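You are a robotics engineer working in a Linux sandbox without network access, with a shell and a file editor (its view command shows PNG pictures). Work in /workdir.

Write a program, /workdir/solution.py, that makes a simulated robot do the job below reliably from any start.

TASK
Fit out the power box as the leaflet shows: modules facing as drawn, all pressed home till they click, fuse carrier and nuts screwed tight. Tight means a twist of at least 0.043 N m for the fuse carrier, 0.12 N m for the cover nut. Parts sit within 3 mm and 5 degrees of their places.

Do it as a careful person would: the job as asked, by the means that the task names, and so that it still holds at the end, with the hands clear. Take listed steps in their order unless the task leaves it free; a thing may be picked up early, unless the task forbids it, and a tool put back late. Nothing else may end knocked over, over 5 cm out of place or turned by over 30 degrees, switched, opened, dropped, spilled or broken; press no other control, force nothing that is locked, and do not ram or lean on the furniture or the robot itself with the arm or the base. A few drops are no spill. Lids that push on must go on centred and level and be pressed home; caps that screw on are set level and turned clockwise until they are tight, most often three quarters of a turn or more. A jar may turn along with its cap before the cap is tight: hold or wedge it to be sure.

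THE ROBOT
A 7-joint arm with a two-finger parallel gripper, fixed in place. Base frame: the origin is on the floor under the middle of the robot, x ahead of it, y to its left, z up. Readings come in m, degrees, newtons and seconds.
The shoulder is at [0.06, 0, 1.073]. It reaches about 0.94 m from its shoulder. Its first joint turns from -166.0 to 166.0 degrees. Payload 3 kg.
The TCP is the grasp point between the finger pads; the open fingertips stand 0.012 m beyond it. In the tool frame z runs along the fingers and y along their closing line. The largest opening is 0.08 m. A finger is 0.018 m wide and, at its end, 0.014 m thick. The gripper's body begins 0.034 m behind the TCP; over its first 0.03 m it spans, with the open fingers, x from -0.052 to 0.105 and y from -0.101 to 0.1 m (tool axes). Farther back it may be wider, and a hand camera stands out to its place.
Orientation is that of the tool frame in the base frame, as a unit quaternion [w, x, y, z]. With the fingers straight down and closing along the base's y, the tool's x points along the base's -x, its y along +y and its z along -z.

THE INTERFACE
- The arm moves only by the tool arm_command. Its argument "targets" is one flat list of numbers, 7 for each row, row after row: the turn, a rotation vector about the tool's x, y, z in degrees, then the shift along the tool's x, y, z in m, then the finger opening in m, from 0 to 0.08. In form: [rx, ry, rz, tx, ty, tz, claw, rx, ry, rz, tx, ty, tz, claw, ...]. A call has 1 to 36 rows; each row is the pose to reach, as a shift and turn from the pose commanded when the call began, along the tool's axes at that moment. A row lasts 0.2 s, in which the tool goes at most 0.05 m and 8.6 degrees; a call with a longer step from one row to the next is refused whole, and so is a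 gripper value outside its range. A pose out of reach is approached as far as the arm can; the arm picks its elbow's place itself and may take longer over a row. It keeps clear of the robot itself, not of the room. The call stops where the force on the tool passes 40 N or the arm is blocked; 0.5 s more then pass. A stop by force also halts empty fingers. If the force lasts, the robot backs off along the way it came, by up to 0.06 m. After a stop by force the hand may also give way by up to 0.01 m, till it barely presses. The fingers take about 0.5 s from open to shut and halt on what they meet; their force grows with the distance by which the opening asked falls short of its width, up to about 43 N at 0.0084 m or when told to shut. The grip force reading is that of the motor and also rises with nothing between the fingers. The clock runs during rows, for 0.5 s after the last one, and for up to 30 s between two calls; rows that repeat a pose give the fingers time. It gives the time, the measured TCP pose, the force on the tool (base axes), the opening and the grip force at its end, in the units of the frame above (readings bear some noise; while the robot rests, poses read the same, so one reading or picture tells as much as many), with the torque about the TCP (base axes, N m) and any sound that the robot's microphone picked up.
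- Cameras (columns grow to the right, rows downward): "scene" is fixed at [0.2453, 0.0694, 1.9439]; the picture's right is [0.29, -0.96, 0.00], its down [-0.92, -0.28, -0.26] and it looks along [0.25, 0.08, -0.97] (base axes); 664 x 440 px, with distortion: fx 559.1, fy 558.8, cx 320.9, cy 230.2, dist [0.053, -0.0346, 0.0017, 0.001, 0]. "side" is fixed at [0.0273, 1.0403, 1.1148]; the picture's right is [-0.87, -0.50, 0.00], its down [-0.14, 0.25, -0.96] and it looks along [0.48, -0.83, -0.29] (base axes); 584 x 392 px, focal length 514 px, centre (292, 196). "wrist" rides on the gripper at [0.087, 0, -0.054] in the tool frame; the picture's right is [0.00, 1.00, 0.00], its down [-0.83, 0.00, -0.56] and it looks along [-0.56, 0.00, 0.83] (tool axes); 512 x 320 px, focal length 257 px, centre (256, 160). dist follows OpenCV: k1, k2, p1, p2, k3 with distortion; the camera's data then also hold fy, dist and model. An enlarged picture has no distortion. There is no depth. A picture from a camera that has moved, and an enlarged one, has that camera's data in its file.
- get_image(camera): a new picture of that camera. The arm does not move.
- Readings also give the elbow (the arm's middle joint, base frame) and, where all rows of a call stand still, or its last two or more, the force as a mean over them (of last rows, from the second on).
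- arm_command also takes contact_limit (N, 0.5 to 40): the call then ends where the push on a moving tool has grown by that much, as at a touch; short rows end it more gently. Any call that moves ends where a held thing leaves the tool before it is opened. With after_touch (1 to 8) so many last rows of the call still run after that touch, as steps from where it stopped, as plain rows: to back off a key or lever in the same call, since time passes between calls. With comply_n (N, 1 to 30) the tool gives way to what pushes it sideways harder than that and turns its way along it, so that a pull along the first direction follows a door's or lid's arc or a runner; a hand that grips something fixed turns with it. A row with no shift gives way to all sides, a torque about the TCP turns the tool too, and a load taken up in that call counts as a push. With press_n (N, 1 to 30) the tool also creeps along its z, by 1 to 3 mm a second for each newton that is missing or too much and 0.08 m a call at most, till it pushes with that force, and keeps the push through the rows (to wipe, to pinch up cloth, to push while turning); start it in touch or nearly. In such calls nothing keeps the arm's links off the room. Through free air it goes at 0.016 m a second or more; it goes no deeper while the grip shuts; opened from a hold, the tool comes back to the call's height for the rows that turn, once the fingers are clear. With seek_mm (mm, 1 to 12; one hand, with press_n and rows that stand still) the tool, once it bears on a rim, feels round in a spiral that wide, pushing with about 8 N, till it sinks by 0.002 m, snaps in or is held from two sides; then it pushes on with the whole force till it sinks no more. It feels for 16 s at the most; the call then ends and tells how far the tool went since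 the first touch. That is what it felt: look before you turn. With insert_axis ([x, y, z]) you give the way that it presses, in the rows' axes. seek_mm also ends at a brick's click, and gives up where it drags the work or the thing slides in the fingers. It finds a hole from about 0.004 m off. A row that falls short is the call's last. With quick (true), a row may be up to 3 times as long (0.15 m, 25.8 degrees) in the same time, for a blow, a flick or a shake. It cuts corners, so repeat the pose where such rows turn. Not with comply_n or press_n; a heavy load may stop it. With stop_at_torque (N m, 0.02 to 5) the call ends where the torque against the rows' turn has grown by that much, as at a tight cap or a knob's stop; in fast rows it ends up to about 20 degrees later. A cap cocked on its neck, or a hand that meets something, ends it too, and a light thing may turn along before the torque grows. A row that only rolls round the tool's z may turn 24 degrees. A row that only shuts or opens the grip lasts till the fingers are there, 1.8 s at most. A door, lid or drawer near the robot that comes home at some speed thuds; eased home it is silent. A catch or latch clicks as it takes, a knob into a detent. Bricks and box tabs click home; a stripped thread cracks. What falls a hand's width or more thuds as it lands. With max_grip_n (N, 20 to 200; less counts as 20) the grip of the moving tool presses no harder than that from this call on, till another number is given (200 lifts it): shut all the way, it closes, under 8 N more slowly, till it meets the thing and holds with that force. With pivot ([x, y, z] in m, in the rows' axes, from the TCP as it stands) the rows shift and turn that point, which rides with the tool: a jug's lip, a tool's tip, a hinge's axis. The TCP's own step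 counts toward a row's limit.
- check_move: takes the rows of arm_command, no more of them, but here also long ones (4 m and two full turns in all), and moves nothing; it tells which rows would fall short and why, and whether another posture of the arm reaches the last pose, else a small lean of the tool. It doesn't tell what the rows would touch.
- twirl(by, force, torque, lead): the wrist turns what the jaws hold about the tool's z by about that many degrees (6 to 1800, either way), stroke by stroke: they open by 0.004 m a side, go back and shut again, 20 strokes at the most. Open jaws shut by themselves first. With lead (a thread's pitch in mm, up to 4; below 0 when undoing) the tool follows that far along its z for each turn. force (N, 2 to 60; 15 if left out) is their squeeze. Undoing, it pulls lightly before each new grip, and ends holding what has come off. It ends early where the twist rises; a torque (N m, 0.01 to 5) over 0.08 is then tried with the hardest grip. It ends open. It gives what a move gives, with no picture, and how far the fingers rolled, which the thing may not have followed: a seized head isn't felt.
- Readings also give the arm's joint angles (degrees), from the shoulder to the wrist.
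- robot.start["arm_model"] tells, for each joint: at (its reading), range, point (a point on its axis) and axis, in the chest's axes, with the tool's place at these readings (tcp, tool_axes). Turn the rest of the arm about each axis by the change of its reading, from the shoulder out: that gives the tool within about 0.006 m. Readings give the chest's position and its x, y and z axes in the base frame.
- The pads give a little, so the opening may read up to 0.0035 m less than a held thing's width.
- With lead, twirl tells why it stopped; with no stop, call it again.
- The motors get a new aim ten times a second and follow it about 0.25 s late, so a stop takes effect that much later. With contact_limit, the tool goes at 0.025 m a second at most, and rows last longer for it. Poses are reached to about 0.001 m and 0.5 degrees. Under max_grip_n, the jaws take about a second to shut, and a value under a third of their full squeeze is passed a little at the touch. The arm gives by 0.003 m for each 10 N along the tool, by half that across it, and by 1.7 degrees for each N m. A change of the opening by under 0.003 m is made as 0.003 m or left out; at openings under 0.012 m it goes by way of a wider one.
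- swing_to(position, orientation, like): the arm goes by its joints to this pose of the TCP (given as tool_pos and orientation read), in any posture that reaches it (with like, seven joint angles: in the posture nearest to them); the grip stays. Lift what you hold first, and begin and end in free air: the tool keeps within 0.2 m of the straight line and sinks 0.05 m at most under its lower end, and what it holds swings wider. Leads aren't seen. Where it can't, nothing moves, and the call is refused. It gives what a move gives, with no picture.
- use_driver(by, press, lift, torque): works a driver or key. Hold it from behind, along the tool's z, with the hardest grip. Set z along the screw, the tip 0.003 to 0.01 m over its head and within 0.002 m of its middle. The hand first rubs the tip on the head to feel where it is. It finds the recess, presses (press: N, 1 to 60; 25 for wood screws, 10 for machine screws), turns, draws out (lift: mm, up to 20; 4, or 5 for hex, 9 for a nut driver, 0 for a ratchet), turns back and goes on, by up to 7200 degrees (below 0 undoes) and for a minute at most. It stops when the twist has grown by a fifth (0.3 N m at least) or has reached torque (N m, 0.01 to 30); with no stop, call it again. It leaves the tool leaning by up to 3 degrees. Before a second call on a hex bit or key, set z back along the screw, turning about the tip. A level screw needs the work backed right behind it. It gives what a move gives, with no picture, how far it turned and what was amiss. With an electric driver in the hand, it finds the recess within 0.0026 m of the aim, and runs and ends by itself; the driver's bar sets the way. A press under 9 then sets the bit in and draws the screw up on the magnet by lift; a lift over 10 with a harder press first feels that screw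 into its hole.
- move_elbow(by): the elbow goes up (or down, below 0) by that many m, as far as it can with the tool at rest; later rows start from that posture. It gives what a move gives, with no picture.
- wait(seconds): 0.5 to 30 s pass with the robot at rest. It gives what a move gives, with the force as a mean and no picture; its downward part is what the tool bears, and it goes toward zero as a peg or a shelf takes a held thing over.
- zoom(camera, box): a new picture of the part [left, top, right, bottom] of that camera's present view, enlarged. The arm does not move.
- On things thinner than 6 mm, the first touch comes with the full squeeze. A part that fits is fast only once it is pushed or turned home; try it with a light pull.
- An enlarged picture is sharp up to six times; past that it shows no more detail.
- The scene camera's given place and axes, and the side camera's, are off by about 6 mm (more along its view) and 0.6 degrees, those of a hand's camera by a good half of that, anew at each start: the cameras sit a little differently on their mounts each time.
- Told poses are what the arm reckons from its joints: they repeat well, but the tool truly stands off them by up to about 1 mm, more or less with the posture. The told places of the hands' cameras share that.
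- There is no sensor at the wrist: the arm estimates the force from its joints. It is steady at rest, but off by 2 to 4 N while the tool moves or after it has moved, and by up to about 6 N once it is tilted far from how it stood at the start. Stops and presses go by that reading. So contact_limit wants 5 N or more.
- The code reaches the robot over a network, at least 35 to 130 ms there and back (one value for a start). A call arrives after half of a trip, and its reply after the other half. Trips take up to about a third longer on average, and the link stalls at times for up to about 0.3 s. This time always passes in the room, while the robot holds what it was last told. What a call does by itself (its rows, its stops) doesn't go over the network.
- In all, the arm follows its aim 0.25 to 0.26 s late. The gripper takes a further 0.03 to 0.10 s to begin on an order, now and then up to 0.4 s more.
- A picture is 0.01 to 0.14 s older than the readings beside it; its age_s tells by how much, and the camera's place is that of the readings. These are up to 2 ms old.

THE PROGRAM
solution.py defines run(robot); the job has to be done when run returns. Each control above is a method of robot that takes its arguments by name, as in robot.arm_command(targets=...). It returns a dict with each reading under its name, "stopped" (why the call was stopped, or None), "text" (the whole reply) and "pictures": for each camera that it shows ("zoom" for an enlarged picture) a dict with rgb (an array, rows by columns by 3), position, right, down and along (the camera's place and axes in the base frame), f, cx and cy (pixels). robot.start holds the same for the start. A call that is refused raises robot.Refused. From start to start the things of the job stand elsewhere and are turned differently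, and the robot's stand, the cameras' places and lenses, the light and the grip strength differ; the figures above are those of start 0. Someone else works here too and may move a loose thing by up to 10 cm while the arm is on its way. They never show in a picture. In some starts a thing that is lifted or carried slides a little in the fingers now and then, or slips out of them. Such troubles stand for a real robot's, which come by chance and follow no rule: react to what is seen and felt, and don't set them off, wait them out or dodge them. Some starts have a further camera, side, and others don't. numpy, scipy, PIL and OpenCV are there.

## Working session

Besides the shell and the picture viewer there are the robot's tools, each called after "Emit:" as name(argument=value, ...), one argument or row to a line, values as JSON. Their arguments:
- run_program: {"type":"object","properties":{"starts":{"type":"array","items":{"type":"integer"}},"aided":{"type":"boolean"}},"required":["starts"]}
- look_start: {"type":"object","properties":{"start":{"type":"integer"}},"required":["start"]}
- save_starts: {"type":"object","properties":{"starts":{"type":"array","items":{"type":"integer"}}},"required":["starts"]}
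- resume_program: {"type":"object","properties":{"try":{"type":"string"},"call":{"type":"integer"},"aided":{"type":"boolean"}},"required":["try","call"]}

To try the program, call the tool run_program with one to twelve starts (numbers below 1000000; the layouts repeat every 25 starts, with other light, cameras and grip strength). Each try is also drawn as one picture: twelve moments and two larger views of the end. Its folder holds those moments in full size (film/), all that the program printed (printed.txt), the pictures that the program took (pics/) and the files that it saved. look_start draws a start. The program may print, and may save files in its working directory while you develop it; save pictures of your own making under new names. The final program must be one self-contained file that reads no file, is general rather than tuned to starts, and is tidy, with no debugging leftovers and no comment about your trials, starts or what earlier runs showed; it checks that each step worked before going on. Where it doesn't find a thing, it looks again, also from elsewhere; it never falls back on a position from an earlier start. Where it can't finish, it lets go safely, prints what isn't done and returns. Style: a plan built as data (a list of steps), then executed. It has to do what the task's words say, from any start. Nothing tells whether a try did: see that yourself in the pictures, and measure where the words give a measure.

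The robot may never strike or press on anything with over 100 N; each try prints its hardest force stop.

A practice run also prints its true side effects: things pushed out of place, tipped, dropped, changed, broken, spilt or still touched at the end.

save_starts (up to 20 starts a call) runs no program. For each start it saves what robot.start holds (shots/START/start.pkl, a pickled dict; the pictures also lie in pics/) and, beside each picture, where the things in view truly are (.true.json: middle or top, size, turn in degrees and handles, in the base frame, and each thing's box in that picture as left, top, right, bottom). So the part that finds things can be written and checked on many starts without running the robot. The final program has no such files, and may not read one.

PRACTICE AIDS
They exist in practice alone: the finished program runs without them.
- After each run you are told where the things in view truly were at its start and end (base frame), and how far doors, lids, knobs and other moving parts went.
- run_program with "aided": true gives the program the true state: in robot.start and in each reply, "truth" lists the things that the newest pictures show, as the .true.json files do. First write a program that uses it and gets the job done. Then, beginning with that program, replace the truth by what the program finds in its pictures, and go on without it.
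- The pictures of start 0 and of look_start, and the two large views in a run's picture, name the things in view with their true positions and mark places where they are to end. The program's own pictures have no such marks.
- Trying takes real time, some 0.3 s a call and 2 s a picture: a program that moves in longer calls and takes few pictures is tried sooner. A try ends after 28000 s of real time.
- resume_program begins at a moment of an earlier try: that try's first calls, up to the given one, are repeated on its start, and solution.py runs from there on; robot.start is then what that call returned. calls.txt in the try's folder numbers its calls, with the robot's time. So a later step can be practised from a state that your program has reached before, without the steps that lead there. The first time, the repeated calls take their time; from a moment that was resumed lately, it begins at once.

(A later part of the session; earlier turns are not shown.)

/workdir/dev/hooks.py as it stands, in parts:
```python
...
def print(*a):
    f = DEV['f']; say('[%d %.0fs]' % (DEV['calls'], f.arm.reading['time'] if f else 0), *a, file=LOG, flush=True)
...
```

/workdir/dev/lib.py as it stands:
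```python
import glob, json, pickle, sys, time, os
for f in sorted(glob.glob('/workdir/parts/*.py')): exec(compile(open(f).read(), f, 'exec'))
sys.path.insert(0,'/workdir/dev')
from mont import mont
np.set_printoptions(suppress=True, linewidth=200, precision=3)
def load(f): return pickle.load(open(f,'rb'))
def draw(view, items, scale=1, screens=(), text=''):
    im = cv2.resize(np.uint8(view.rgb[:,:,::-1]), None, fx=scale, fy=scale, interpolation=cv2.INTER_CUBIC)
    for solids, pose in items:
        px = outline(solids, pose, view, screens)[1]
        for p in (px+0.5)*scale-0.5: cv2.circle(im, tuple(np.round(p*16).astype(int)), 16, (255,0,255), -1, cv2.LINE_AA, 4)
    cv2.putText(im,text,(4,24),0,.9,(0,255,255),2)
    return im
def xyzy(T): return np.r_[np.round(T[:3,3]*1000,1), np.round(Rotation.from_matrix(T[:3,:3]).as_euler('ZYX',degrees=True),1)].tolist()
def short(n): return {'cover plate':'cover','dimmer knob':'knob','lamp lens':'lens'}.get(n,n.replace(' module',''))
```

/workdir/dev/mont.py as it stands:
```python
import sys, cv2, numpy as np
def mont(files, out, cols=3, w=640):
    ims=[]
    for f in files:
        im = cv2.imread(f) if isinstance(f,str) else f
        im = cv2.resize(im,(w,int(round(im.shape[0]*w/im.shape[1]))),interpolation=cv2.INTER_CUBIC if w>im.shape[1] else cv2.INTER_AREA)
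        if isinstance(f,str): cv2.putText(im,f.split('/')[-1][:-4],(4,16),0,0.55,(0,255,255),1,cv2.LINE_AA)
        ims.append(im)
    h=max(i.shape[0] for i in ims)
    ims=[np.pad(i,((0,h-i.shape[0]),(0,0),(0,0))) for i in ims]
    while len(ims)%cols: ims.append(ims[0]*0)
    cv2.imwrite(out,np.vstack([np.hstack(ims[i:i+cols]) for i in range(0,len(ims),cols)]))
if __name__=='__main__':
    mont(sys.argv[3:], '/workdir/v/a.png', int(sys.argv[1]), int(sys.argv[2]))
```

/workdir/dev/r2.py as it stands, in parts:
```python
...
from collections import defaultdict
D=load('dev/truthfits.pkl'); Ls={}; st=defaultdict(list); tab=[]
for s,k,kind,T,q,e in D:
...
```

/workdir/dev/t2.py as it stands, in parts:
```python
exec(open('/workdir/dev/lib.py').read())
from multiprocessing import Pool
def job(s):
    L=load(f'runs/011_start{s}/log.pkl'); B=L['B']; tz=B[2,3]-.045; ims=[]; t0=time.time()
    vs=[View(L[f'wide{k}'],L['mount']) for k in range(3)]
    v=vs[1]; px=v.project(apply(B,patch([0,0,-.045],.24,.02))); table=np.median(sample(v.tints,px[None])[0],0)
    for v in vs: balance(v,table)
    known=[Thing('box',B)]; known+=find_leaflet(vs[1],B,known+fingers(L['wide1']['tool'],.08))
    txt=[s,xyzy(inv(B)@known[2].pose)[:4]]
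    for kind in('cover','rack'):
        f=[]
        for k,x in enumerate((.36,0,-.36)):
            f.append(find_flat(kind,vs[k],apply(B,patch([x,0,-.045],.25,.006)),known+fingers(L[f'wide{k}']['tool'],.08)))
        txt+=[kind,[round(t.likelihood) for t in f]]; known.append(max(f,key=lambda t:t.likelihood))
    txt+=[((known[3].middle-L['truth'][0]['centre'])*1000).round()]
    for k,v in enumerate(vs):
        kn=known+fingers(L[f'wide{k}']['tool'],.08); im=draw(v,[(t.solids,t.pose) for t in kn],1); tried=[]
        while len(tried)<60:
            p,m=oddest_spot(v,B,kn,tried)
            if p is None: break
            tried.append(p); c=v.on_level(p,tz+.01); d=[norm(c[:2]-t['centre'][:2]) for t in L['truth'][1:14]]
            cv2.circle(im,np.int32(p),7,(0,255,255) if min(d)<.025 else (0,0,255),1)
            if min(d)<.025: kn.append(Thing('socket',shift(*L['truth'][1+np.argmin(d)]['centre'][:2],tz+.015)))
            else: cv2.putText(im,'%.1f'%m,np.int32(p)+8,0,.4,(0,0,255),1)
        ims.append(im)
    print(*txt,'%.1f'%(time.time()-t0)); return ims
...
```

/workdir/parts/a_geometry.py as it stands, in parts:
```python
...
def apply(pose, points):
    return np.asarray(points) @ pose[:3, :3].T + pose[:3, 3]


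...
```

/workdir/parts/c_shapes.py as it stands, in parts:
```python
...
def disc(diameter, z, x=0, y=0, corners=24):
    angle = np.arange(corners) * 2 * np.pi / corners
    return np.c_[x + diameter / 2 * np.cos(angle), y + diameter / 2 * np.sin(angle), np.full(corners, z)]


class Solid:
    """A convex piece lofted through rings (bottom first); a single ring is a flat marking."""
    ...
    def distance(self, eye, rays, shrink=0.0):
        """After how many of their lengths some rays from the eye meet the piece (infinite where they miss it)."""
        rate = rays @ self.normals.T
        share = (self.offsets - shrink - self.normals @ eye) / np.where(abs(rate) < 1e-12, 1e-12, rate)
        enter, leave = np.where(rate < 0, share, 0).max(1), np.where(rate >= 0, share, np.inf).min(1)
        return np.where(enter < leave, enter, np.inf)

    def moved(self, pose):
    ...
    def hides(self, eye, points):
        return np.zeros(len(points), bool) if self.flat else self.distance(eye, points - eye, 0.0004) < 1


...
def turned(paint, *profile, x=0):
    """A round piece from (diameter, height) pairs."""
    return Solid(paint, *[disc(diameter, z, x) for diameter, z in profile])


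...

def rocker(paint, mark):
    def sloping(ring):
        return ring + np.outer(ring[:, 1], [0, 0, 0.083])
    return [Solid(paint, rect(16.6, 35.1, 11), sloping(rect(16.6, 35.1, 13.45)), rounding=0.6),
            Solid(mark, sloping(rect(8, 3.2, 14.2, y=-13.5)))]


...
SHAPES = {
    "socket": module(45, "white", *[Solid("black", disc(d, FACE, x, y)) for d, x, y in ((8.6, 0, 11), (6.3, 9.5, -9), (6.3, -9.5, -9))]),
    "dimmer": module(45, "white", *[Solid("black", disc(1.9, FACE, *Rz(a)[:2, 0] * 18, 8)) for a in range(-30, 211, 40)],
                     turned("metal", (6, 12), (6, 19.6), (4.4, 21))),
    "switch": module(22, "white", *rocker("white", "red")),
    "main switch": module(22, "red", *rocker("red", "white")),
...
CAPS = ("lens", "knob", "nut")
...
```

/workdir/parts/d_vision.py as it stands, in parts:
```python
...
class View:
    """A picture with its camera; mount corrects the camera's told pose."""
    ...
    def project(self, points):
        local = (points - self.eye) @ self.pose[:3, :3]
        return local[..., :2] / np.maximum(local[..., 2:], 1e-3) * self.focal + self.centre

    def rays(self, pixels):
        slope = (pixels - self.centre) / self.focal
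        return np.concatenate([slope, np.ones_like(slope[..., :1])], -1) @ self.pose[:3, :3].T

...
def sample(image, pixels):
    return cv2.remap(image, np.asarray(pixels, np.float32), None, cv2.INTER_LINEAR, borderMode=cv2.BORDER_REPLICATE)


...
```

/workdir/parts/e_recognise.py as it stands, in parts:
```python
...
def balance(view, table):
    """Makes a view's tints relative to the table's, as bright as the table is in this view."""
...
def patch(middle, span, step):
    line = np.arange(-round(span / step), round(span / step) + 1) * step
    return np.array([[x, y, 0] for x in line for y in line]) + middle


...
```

Emit:
run_program(
  starts=[22],
)

```text
start 22: the program ran to its end; ended at 1135 s after 628 calls; force stops 0; side effects: none; picture: runs/013_start22/film.png
truly, at the start (base frame, m): cover plate middle [0.09, -0.69, 0.753], turned 64.0 degrees; socket module middle [0.599, -0.085, 0.756], turned -60.0 degrees; switch module middle [0.659, -0.023, 0.75], turned -173.0 degrees; socket module middle [0.471, -0.259, 0.756], turned -175.0 degrees; switch module middle [0.389, -0.073, 0.75], turned 4.0 degrees; dimmer module middle [0.668, -0.213, 0.76], turned -91.0 degrees; fuse module middle [0.368, -0.196, 0.751], turned -52.0 degrees; blank module middle [0.157, -0.291, 0.75], turned -179.0 degrees; main switch module middle [0.614, 0.025, 0.75], turned -63.0 degrees; lamp module middle [0.2, -0.178, 0.751], turned -151.0 degrees; charger module middle [0.511, -0.011, 0.75], turned -27.0 degrees; charger module middle [0.445, 0.03, 0.75], turned 74.0 degrees; data module middle [0.546, -0.204, 0.75], turned 14.0 degrees; data module middle [0.526, -0.317, 0.75], turned 179.0 degrees; dimmer knob middle [0.017,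 -0.438, 0.776], turned 125.0 degrees; lamp lens middle [-0.02, -0.464, 0.774], turned 125.0 degrees
truly, at the end (base frame, m): cover plate middle [0.09, -0.69, 0.753], turned 64.0 degrees; socket module middle [0.341, -0.412, 0.781], turned -135.0 degrees; switch module middle [0.366, -0.388, 0.783], turned -135.0 degrees; socket module middle [0.39, -0.363, 0.781], turned -135.0 degrees; switch module middle [0.389, -0.073, 0.75], turned 4.0 degrees; dimmer module middle [0.668, -0.213, 0.76], turned -91.0 degrees; fuse module middle [0.368, -0.196, 0.751], turned -52.0 degrees; blank module middle [0.157, -0.291, 0.75], turned -179.0 degrees; main switch module middle [0.614, 0.025, 0.75], turned -63.0 degrees; lamp module middle [0.2, -0.178, 0.751], turned -151.0 degrees; charger module middle [0.511, -0.011, 0.75], turned -27.0 degrees; charger module middle [0.445, 0.03, 0.75], turned 74.0 degrees; data module middle [0.546, -0.204, 0.75], turned 14.0 degrees; data module middle [0.526, -0.317, 0.75], turned 179.0 degrees; dimmer knob middle [0.017, -0.438, 0.776], turned 125.0 degrees; lamp lens middle [-0.02, -0.464, 0.774], turned 125.0 degrees
CRASH ", line 1185, in fit_part
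    self.fetch(step.kind, self.box @ step.place)
    ~~~~~~~~~~^^^^^^^^^^^^^^^^^^^^^^^^^^^^^^^^^^
  File "solution.py", line 1120, in fetch
    raise Trouble(f"the {kind} could not be brought into the hand")
<run_path>.Trouble: the switch could not be brought into the hand
```

```bash
cd /workdir && wc -l runs/013_start22/log.txt && head -110 runs/013_start22/log.txt | cut -c1-190
```

```text
499 runs/013_start22/log.txt
[10 15s] box [313.5, -383.8, 785.2, -134.8, 0.0, 0.0] mount [-3.1, -0.9, 0.4, -0.4, 0.3, 0.1]
[15 18s]    saw charger 6356 [-382.1, -198.7, -34.2, 29.6, 80.7, 0.7] 
[16 18s]    saw data 6680 [-288.3, 35.1, -34.4, 149.6, -80.3, -0.6] 
[17 18s]    saw charger 5590 [-402.1, -128.0, -34.4, -70.6, 81.2, 1.6] 
[18 18s]    saw nut 2236 [400.4, -196.1, -44.8, 134.6, -0.1, -0.0] 
[19 18s]    saw data 4544 [-199.7, 105.6, -34.3, 129.1, 80.2, -4.3] 
[20 18s]    saw data 1513 [228.5, -170.4, -24.9, 173.6, 4.9, 1.9] REJECTED
[21 18s]    saw data 2147 [314.0, -194.7, -23.0, 71.8, 1.5, -75.5] REJECTED
[22 18s]    saw lamp 4126 [-66.7, -226.0, -33.8, 165.4, 80.9, 1.3] 
[23 18s]    saw data 1630 [366.5, -203.8, -23.1, 71.7, 1.2, -75.9] REJECTED
[24 18s]    saw data 1387 [246.3, -171.2, -34.0, -6.5, -83.4, -3.5] REJECTED
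[25 18s]    saw socket 4680 [-199.5, 22.7, -24.9, -39.8, 0.1, 0.0] 
[26 18s]    saw switch 714 [302.3, 26.7, -23.3, -79.6, 4.7, 75.4] REJECTED
[27 18s]    saw dimmer 4474 [-371.1, 129.9, -25.1, 43.5, -0.4, 0.7] 
[28 18s]    saw lens 1465 [306.2, -180.6, -32.3, 134.8, -1.3, -179.3] 
[29 18s]    saw switch 851 [246.1, 69.9, -25.0, -160.4, 2.8, 0.2] 
[30 18s]    saw switch 1013 [282.5, -36.3, -24.9, 17.9, -1.7, -0.1] 
[31 18s]    saw data 1568 [394.1, -208.5, -23.0, 71.8, 1.4, -74.8] REJECTED
[32 18s]    saw fuse 1831 [-172.5, -98.7, -34.3, -76.9, 87.8, 19.9] 
[33 18s]    saw data 1727 [316.2, -195.1, -23.0, 71.9, 1.4, -75.4] REJECTED
[35 65s]    saw cover 30385 [373.8, 56.4, -45.0, -161.3, -0.0, 0.0] 
[35 65s]    saw rack 37386 [336.1, -189.0, -17.0, 170.1, 0.0, 0.0] 
[36 65s]    saw nut 1090 [424.3, -203.9, -2.2, 134.5, 1.0, 179.8] 
[37 65s]    saw nut 1044 [380.8, -196.7, -17.0, 135.0, 1.0, -1.5] REJECTED
[38 65s]    saw lens 729 [291.5, -181.2, -17.1, 134.5, -0.7, 1.9] REJECTED
[39 65s]    saw knob 829 [247.1, -173.9, -17.0, 135.0, -0.5, 1.9] 
[40 65s]    saw blank 1911 [42.1, -175.9, -34.1, 138.8, 80.8, 2.8] 
[41 65s]    saw carrier 653 [116.6, -99.9, -36.9, 150.2, 89.8, -171.9] 
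[45 81s]    saw main switch 5899 [-502.1, -77.5, -34.2, 69.9, -80.3, 2.0] 
[46 81s]    saw socket 4659 [-413.5, -8.1, -25.1, 75.0, -0.5, -1.4] 
[47 81s]    saw switch 2704 [-501.4, -7.9, -34.1, -41.2, -81.8, 2.6] 
[48 81s]    saw switch 3129 [-271.7, -165.3, -34.1, 162.5, -82.3, -23.6] 
[49 81s]    saw blank 465 [-138.6, -260.7, -23.1, -81.1, -6.6, 75.0] REJECTED
[49 81s] SURVEY () missing []
[49 81s] STEP 0 socket real 129
[51 93s]    saw socket 3666 [-199.8, 24.0, -24.8, -39.7, 0.5, -0.0] 
[55 101s]   picked socket width 44.1 of 45.0 pitch -1 cost 0.6
[57 103s]    in hand [0.4, 0.5, 13.7, -0.1, -0.2, 179.6] moved [-0.1  0.4  0.7] [ 0.1  0.  -0.1] gain 146
[59 105s]    in hand [0.8, 0.7, 13.4, -0.0, 0.4, 179.5] moved [-0.4  0.2 -0.3] [0.1 0.6 0.1] gain 144
[60 105s]    box seen [-0.2, -0.5, -0.0, 0.0, 0.0, 0.1]
[62 107s]    in hand [1.0, 0.8, 13.5, -0.0, 0.4, 179.5] moved [-0.2  0.1  0.1] [ 0. -0. -0.] gain 144
[63 107s]    box seen [-0.2, -0.5, -0.0, -0.0, -0.0, 0.0]
[64 111s]   touch at 1.2 [0.9 0.4 2. ]
[65 113s]   press 15 1.0 [-0.9  1.8 13.4] 
[66 115s]      > arm_command  | snap
[66 115s]   press 22 -0.1 [-4.1  5.7 21.8] snap
[70 120s] STEP 1 switch real 167
[72 125s]    saw blank 924 [-273.0, -165.8, -34.3, 139.6, -80.3, -0.7] REJECTED
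[75 132s]    saw switch 1255 [-500.8, -7.4, -34.3, -36.6, -79.9, -1.6] 
[79 140s]   picked switch width 45.0 of 45.1 pitch -25 cost 0.9
[82 146s]    in hand [5.1, -1.0, 10.3, -179.4, -55.3, 179.7] moved [-0.9  1.   1.2] [-0.5 -0.5  0.4] gain 118
[86 154s]   set down [-300.0, -100.0, -25.0, 120.7, 0.0, 0.0] pitch 55
[87 154s]    saw switch 2654 [-300.6, -98.9, -25.5, 121.7, 0.3, 0.0] 
[89 157s]    saw switch 1414 [-300.2, -98.4, -24.9, 121.4, -0.3, -0.1] 
[93 164s]   picked switch width 44.1 of 45.0 pitch -0 cost 0.5
[95 167s]    in hand [0.5, -0.1, 13.7, 179.9, -0.3, 179.7] moved [0.  0.1 0.3] [ 0.3 -0.2 -0.2] gain 91
[97 169s]    in hand [0.5, -0.7, 13.7, 179.8, -0.9, 179.8] moved [-0.1  0.6 -0. ] [-0.1 -0.6 -0.1] gain 94
[98 169s]    box seen [0.9, 0.3, 0.0, -0.1, 0.1, 0.0]
[100 171s]    in hand [1.0, -0.4, 13.4, 179.8, 0.9, 179.7] moved [ 0.5 -0.3 -0.3] [ 0.1  1.8 -0. ] gain 102
[101 171s]    box seen [0.9, 0.1, 0.1, -0.0, 0.1, 0.0]
[103 172s]    in hand [0.7, -0.5, 13.5, 179.8, -0.1, 179.7] moved [-0.3  0.   0.1] [ 0.  -0.9  0. ] gain 96
[104 172s]    box seen [0.9, 0.1, 0.0, -0.0, 0.1, -0.0]
[105 176s]   touch at 11.6 [-0.8 -0.3 -1.2]
[106 178s]   press 15 4.9 [-5.   4.7 14.6] 
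[107 180s]      > arm_command  | snap
[107 180s]   press 22 -0.1 [-6.1  6.8 18.7] snap
[110 184s] STEP 2 socket real 248
[112 190s]    saw socket 2636 [-413.6, -9.5, -25.9, 75.4, 6.5, -0.6] 
[116 197s]   picked socket width 44.2 of 45.0 pitch -7 cost 0.4
[118 199s]    in hand [1.2, 0.4, 12.0, 0.1, 6.3, 179.2] moved [-1.4  0.3 -0.9] [0.6 5.9 0. ] gain 139
[120 201s]    in hand [0.9, 0.4, 12.1, 0.2, 6.7, 179.2] moved [0.2 0.1 0.1] [0.1 0.4 0.1] gain 150
[121 201s]    box seen [-0.2, -0.5, -0.2, -0.0, -0.1, 0.1]
[122 205s]   touch at 1.5 [-0.9  0.2 -0.8]
[123 208s]   press 15 1.2 [-5.4  4.2 14.7] 
[124 210s]   press 22 1.1 [-5.6  4.1 21.1] 
[125 212s]      > arm_command  | snap
[125 212s]   press 30 0.7 [-10.    7.   30.9] snap
[129 217s] STEP 3 switch real 289
[133 221s]    saw charger 6372 [-382.2, -198.3, -34.4, -150.8, -80.7, -0.3] 
[134 221s]    saw data 6664 [-288.3, 35.5, -34.4, 151.5, -80.3, -2.7] 
[135 221s]    saw charger 5603 [-402.1, -127.6, -34.3, -71.6, 81.2, 0.6] 
[136 221s]    saw nut 2227 [400.2, -195.6, -44.8, 134.7, -0.2, -0.2] 
[137 221s]    saw data 4572 [-199.7, 106.0, -34.3, 128.0, 80.4, -5.2] 
[138 221s]    saw data 1486 [230.0, -168.0, -24.9, -9.9, -3.4, -0.4] REJECTED
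[139 221s]    saw data 1998 [289.4, -190.1, -23.0, -108.2, -1.1, 77.0] REJECTED
[140 221s]    saw lamp 4163 [-66.8, -225.6, -33.9, 167.0, 81.2, 2.7] 
[141 221s]    saw data 1545 [365.7, -203.2, -23.0, -108.2, -1.0, 77.2] REJECTED
[142 221s]    saw data 1504 [228.1, -170.3, -24.8, 175.0, 4.3, 1.6] REJECTED
[143 221s]    saw switch 1078 [282.6, -35.8, -24.9, -161.2, 5.1, -0.8] 
[144 221s]    saw switch 705 [301.7, 26.9, -23.3, -79.8, 4.8, 75.8] REJECTED
[145 221s]    saw dimmer 4435 [-371.2, 130.4, -25.2, 43.5, -0.3, 0.7] 
[146 221s]    saw switch 820 [245.8, 70.0, -25.0, -161.0, 1.1, 1.2] REJECTED
[147 221s]    saw lens 1478 [306.1, -180.1, -32.4, 134.9, -1.1, -179.4] 
[148 221s]    saw switch 937 [246.2, 70.1, -25.0, -161.5, 4.1, 1.7] REJECTED
[149 221s]    saw fuse 1791 [-172.5, -98.3, -34.3, -79.3, 87.7, 17.6] 
[150 221s]    saw data 2560 [422.8, -212.6, -24.7, -99.4, 0.2, 1.5] REJECTED
[151 221s]    saw data 1679 [314.6, -194.4, -23.0, 72.1, 1.5, -74.5] REJECTED
[152 221s]    saw knob -171 [331.8, -26.7, -33.1, 109.6, 88.2, -179.8] REJECTED
[153 221s]    saw blank 1529 [42.1, -173.7, -34.1, 135.5, 81.3, -0.8] 
[155 267s]    saw cover 31432 [373.7, 56.6, -45.0, -161.0, -0.0, 0.0] 
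[155 267s]    saw rack 37478 [336.2, -188.9, -17.0, 170.3, 0.0, 0.0] 
[156 267s]    saw nut 1073 [424.4, -203.7, -2.2, 134.6, 0.8, 179.9] 
[157 267s]    saw nut 1040 [380.8, -196.6, -17.0, 135.1, 1.0, -1.5] REJECTED
[158 267s]    saw lens 757 [291.5, -181.2, -17.1, 134.9, -0.0, 2.0] REJECTED
[159 267s]    saw knob 842 [247.2, -173.1, -16.9, 135.0, -1.4, -0.4] 
[160 267s]    saw carrier 725 [116.5, -99.7, -36.9, 120.5, 89.8, 158.4] 
[164 282s]    saw main switch 5878 [-501.8, -77.1, -34.3, 69.7, -80.7, 2.2] 
[165 282s]    saw switch 3039 [-271.7, -165.3, -34.2, 138.4, -83.0, 0.3] 
[166 282s]    saw blank 332 [-135.7, -260.4, -23.1, -80.9, -6.6, 75.9] REJECTED
[166 282s] SURVEY (0.0, 0.75) missing []
```

```bash
cd /workdir/runs/013_start22 && python /workdir/dev/mont.py 4 480 o0051_saw.jpg o0072_saw.jpg o0075_saw.jpg o0082_hand.jpg o0087_saw.jpg o0089_saw.jpg o0097_hand.jpg o0098_box.jpg o0112_saw.jpg o0120_hand.jpg o0036_saw.jpg o0041_saw.jpg
```

```text
(no output)
```

View /workdir/v/a.png

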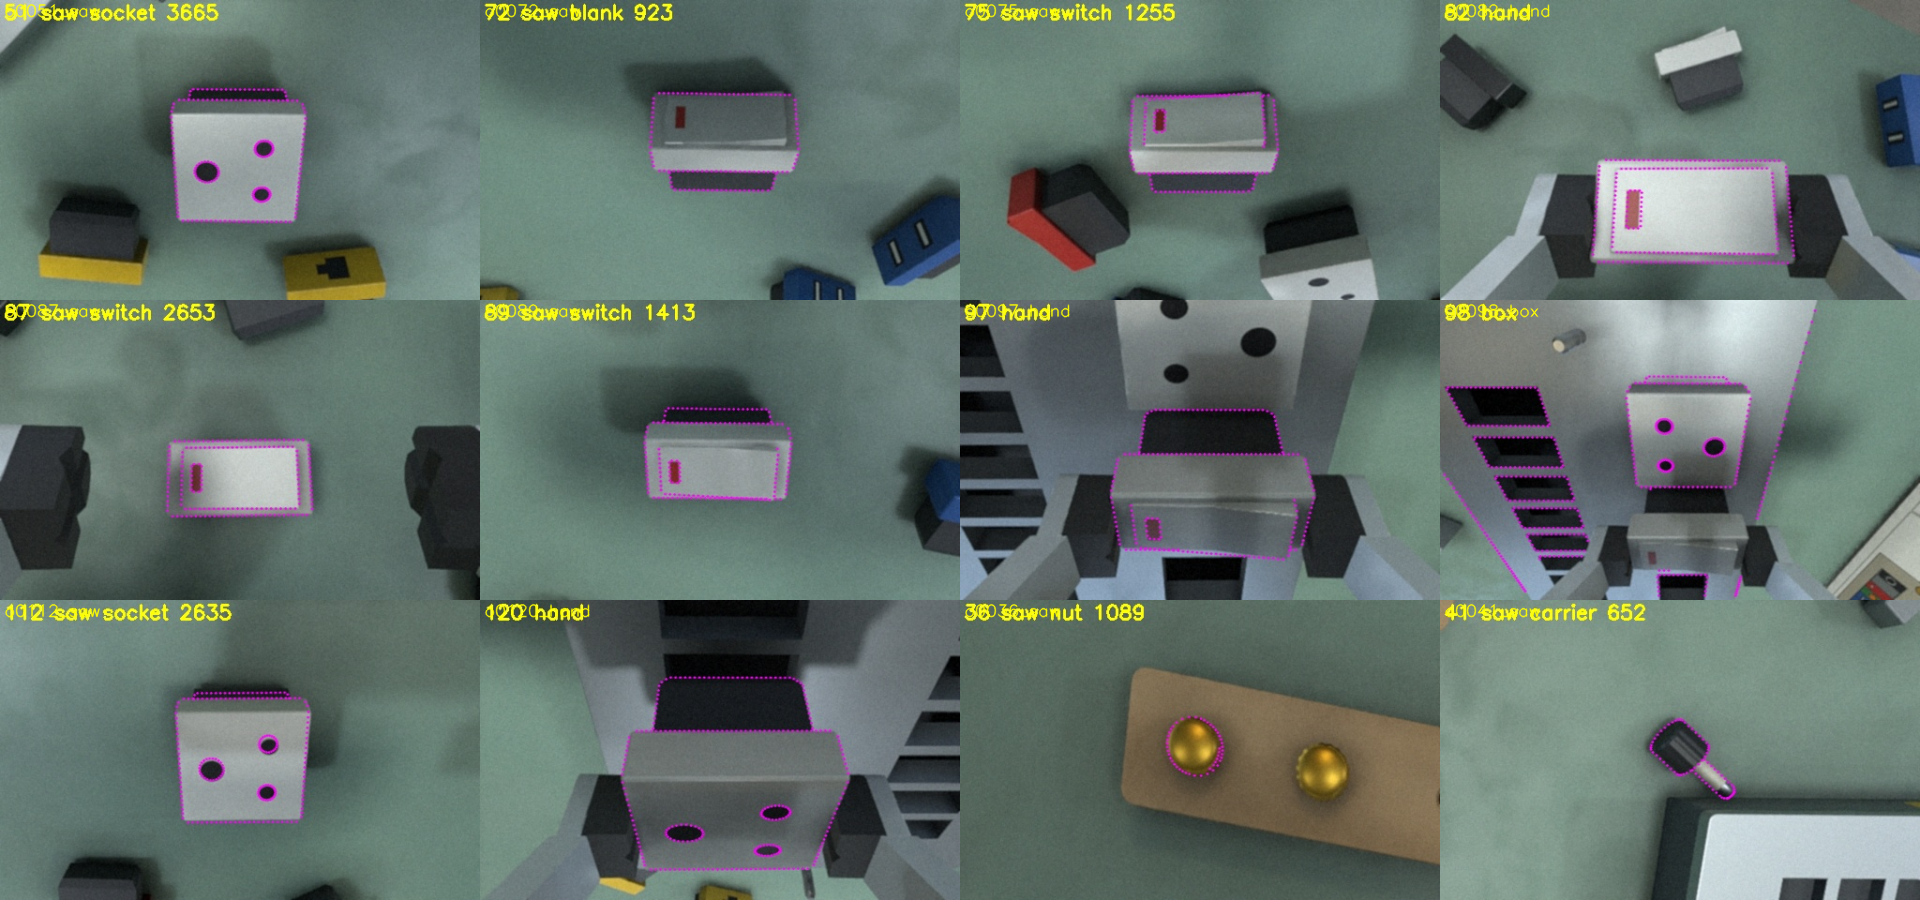

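```bash
cd /workdir && python - <<'E'
s=open('parts/c_shapes.py').read()
s=s.replace('''        """After how many of their lengths some rays from the eye meet the piece (infinite where they miss it)."""
        rate = rays @ self.normals.T
        share = (self.offsets - shrink - self.normals @ eye) / np.where(abs(rate) < 1e-12, 1e-12, rate)
        enter, leave = np.where(rate < 0, share, 0).max(1), np.where(rate >= 0, share, np.inf).min(1)
        return np.where(enter < leave, enter, np.inf)
''','''        """After how many of their lengths some rays meet the piece (infinite where they miss it), and its normals there."""
        rate = rays @ self.normals.T
        share = (self.offsets - shrink - self.normals @ eye) / np.where(abs(rate) < 1e-12, 1e-12, rate)
        enter, leave = np.where(rate < 0, share, 0), np.where(rate >= 0, share, np.inf).min(1)
        return np.where(enter.max(1) < leave, enter.max(1), np.inf), self.normals[enter.argmax(1)]
''').replace('self.distance(eye, points - eye, 0.0004) < 1','self.distance(eye, points - eye, 0.0004)[0] < 1')
s=s.replace('''def rocker(''','''def cap(paint, *profile):
    return [turned(paint, *profile), Solid("black", disc(6, -0.05)[::-1])]


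def rocker(''')
for k in ('lens','knob','nut'):
    import re
    s=re.sub(r'"%s": \[turned\((.*)\)\],'%k, r'"%s": cap(\1),'%k, s)
open('parts/c_shapes.py','w').write(s)
E
grep -n '"lens"\|"nut"' parts/c_shapes.py
cat > dev/t3.py <<'E'
exec(open('/workdir/dev/lib.py').read())
import collections
D=collections.defaultdict(list); Ls={}
for s,k,kind,T,q,e in load('dev/truthfits.pkl'):
    if kind in CAPS: continue
    if s not in Ls:
        L=Ls[s]=load(f'runs/011_start{s}/log.pkl'); v=View(L['wide1'],L['mount']); L['tint']=np.median(sample(v.tints,v.project(apply(L['B'],patch([0,0,-.045],.24,.02)))[None])[0],0)
    L=Ls[s]; v=balance(View(L[k],L['mount']),L['tint'])
    r,c=np.mgrid[0:320:3,0:512:3].reshape(2,-1); rays=v.rays(np.c_[c,r])@T[:3,:3]; eye=apply(inv(T),v.eye)
    ds=[x.distance(eye,rays) for x in SHAPES[kind]]; d=np.array([x[0] for x in ds]); who=d.argmin(0); ok=np.isfinite(d.min(0))
    for i,x in enumerate(SHAPES[kind]):
        nz=ds[i][1]@T[2,:3]
        for lo,hi in((-1,.05),(.05,.5),(.5,1.1)):
            m=ok&(who==i)&(nz>lo)&(nz<=hi)
            if m.sum()>25: D[(x.paint+(kind if x.paint=='slate' else ''),lo,k[:3])].append(np.median(v.tints[r[m],c[m]],0))
for k in sorted(D):
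    a=np.array(D[k])
    if len(a)>3: print(k,len(a),np.percentile(a[:,0],[5,50,95]).round(2),np.median(a[:,1:],0).round(2)+[.1,0],a[:,1:].std(0).round(2))
E
python dev/t3.py
```

```text
100:    "lens": cap("orange", (13.8, 0), (13.8, 7.8), (13.1, 11.3), (7, 12.5)),
102:    "nut": cap("brass", (17.8, 0), (17.8, 10.6), (16.2, 13.8), (8, 14.8)),
120:CAPS = ("lens", "knob", "nut")
('black', 0.05, 'far') 20 [-1.54 -1.46 -1.26] [0.08 0.03] [0.04 0.07]
('black', 0.5, 'far') 48 [-0.92 -0.75 -0.64] [-0.01  0.02] [0.01 0.01]
('blue', -1, 'far') 17 [-0.99 -0.79 -0.49] [ 0.04 -0.26] [0.01 0.1 ]
('blue', 0.05, 'far') 16 [-0.79 -0.59 -0.33] [ 0.02 -0.29] [0.01 0.09]
('blue', 0.5, 'far') 24 [-0.38 -0.31  0.03] [-0.03 -0.43] [0.03 0.1 ]
('body', -1, 'far') 120 [-1.43 -1.13 -0.87] [ 0.08 -0.02] [0.02 0.02]
('body', -1, 'nea') 20 [-1.5  -1.15 -0.8 ] [ 0.07 -0.03] [0.02 0.01]
('body', 0.5, 'far') 136 [-0.67 -0.52 -0.4 ] [-0.02  0.  ] [0.01 0.01]
('body', 0.5, 'nea') 30 [-0.8  -0.54 -0.36] [-0.02  0.  ] [0.01 0.02]
('green', -1, 'far') 8 [-1.18 -0.69 -0.52] [ 0.34 -0.05] [0.06 0.01]
('green', 0.05, 'far') 7 [-0.88 -0.81 -0.29] [ 0.51 -0.08] [0.11 0.03]
('green', 0.05, 'nea') 4 [-0.88 -0.7  -0.37] [ 0.49 -0.09] [0.1  0.01]
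('green', 0.5, 'far') 14 [-0.42 -0.26  0.06] [ 0.44 -0.04] [0.13 0.03]
('green', 0.5, 'nea') 5 [-0.51 -0.35 -0.24] [ 0.48 -0.06] [0.06 0.02]
('red', -1, 'far') 10 [-0.97 -0.78 -0.46] [-0.22  0.34] [0.09 0.11]
('red', 0.05, 'far') 15 [-0.83 -0.62 -0.24] [-0.34  0.44] [0.13 0.13]
('red', 0.05, 'nea') 6 [-0.56 -0.47 -0.3 ] [-0.29  0.41] [0.09 0.08]
('red', 0.5, 'far') 26 [-0.6  -0.42 -0.12] [-0.45  0.55] [0.11 0.13]
('red', 0.5, 'nea') 10 [-0.54 -0.4   0.18] [-0.45  0.53] [0.14 0.18]
('slateblank', -1, 'far') 10 [-0.76 -0.6  -0.43] [ 0.07 -0.02] [0.01 0.01]
('slateblank', -1, 'nea') 5 [-0.69 -0.66 -0.27] [ 0.04 -0.03] [0.02 0.01]
('slateblank', 0.05, 'far') 9 [-0.57 -0.43 -0.27] [ 0.04 -0.02] [0.01 0.01]
('slateblank', 0.05, 'nea') 6 [-0.6  -0.27 -0.05] [ 0.05 -0.01] [0.01 0.02]
('slateblank', 0.5, 'far') 14 [0.   0.08 0.12] [-0.01  0.  ] [0.   0.01]
('slateblank', 0.5, 'nea') 7 [-0.04  0.06  0.23] [-0.01 -0.01] [0.   0.01]
('slatefuse', -1, 'far') 13 [-1.48 -0.9  -0.72] [ 0.11 -0.03] [0.01 0.01]
('slatefuse', -1, 'nea') 5 [-1.64 -1.12 -0.97] [ 0.1  -0.04] [0.02 0.01]
('slatefuse', 0.5, 'far') 14 [-0.85 -0.56 -0.17] [-0.01  0.01] [0.01 0.01]
('slatefuse', 0.5, 'nea') 8 [-1.   -0.64 -0.1 ] [-0.01  0.01] [0.01 0.02]
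('white', -1, 'far') 59 [-0.4  -0.03  0.14] [0.04 0.01] [0.02 0.02]
('white', -1, 'nea') 5 [-0.49 -0.26 -0.01] [0.06 0.02] [0.02 0.  ]
('white', 0.05, 'far') 27 [-0.13 -0.03  0.19] [0.04 0.01] [0.01 0.02]
('white', 0.5, 'far') 104 [0.16 0.47 0.55] [-0.    0.04] [0.01 0.01]
('white', 0.5, 'nea') 14 [0.14 0.39 0.61] [0.01 0.03] [0.02 0.01]
('yellow', -1, 'far') 17 [-0.72 -0.54 -0.25] [0.28 0.41] [0.1  0.14]
('yellow', 0.05, 'far') 20 [-0.63 -0.52 -0.33] [0.39 0.56] [0.07 0.09]
('yellow', 0.5, 'far') 28 [-0.15 -0.08  0.16] [0.52 0.75] [0.12 0.14]
```

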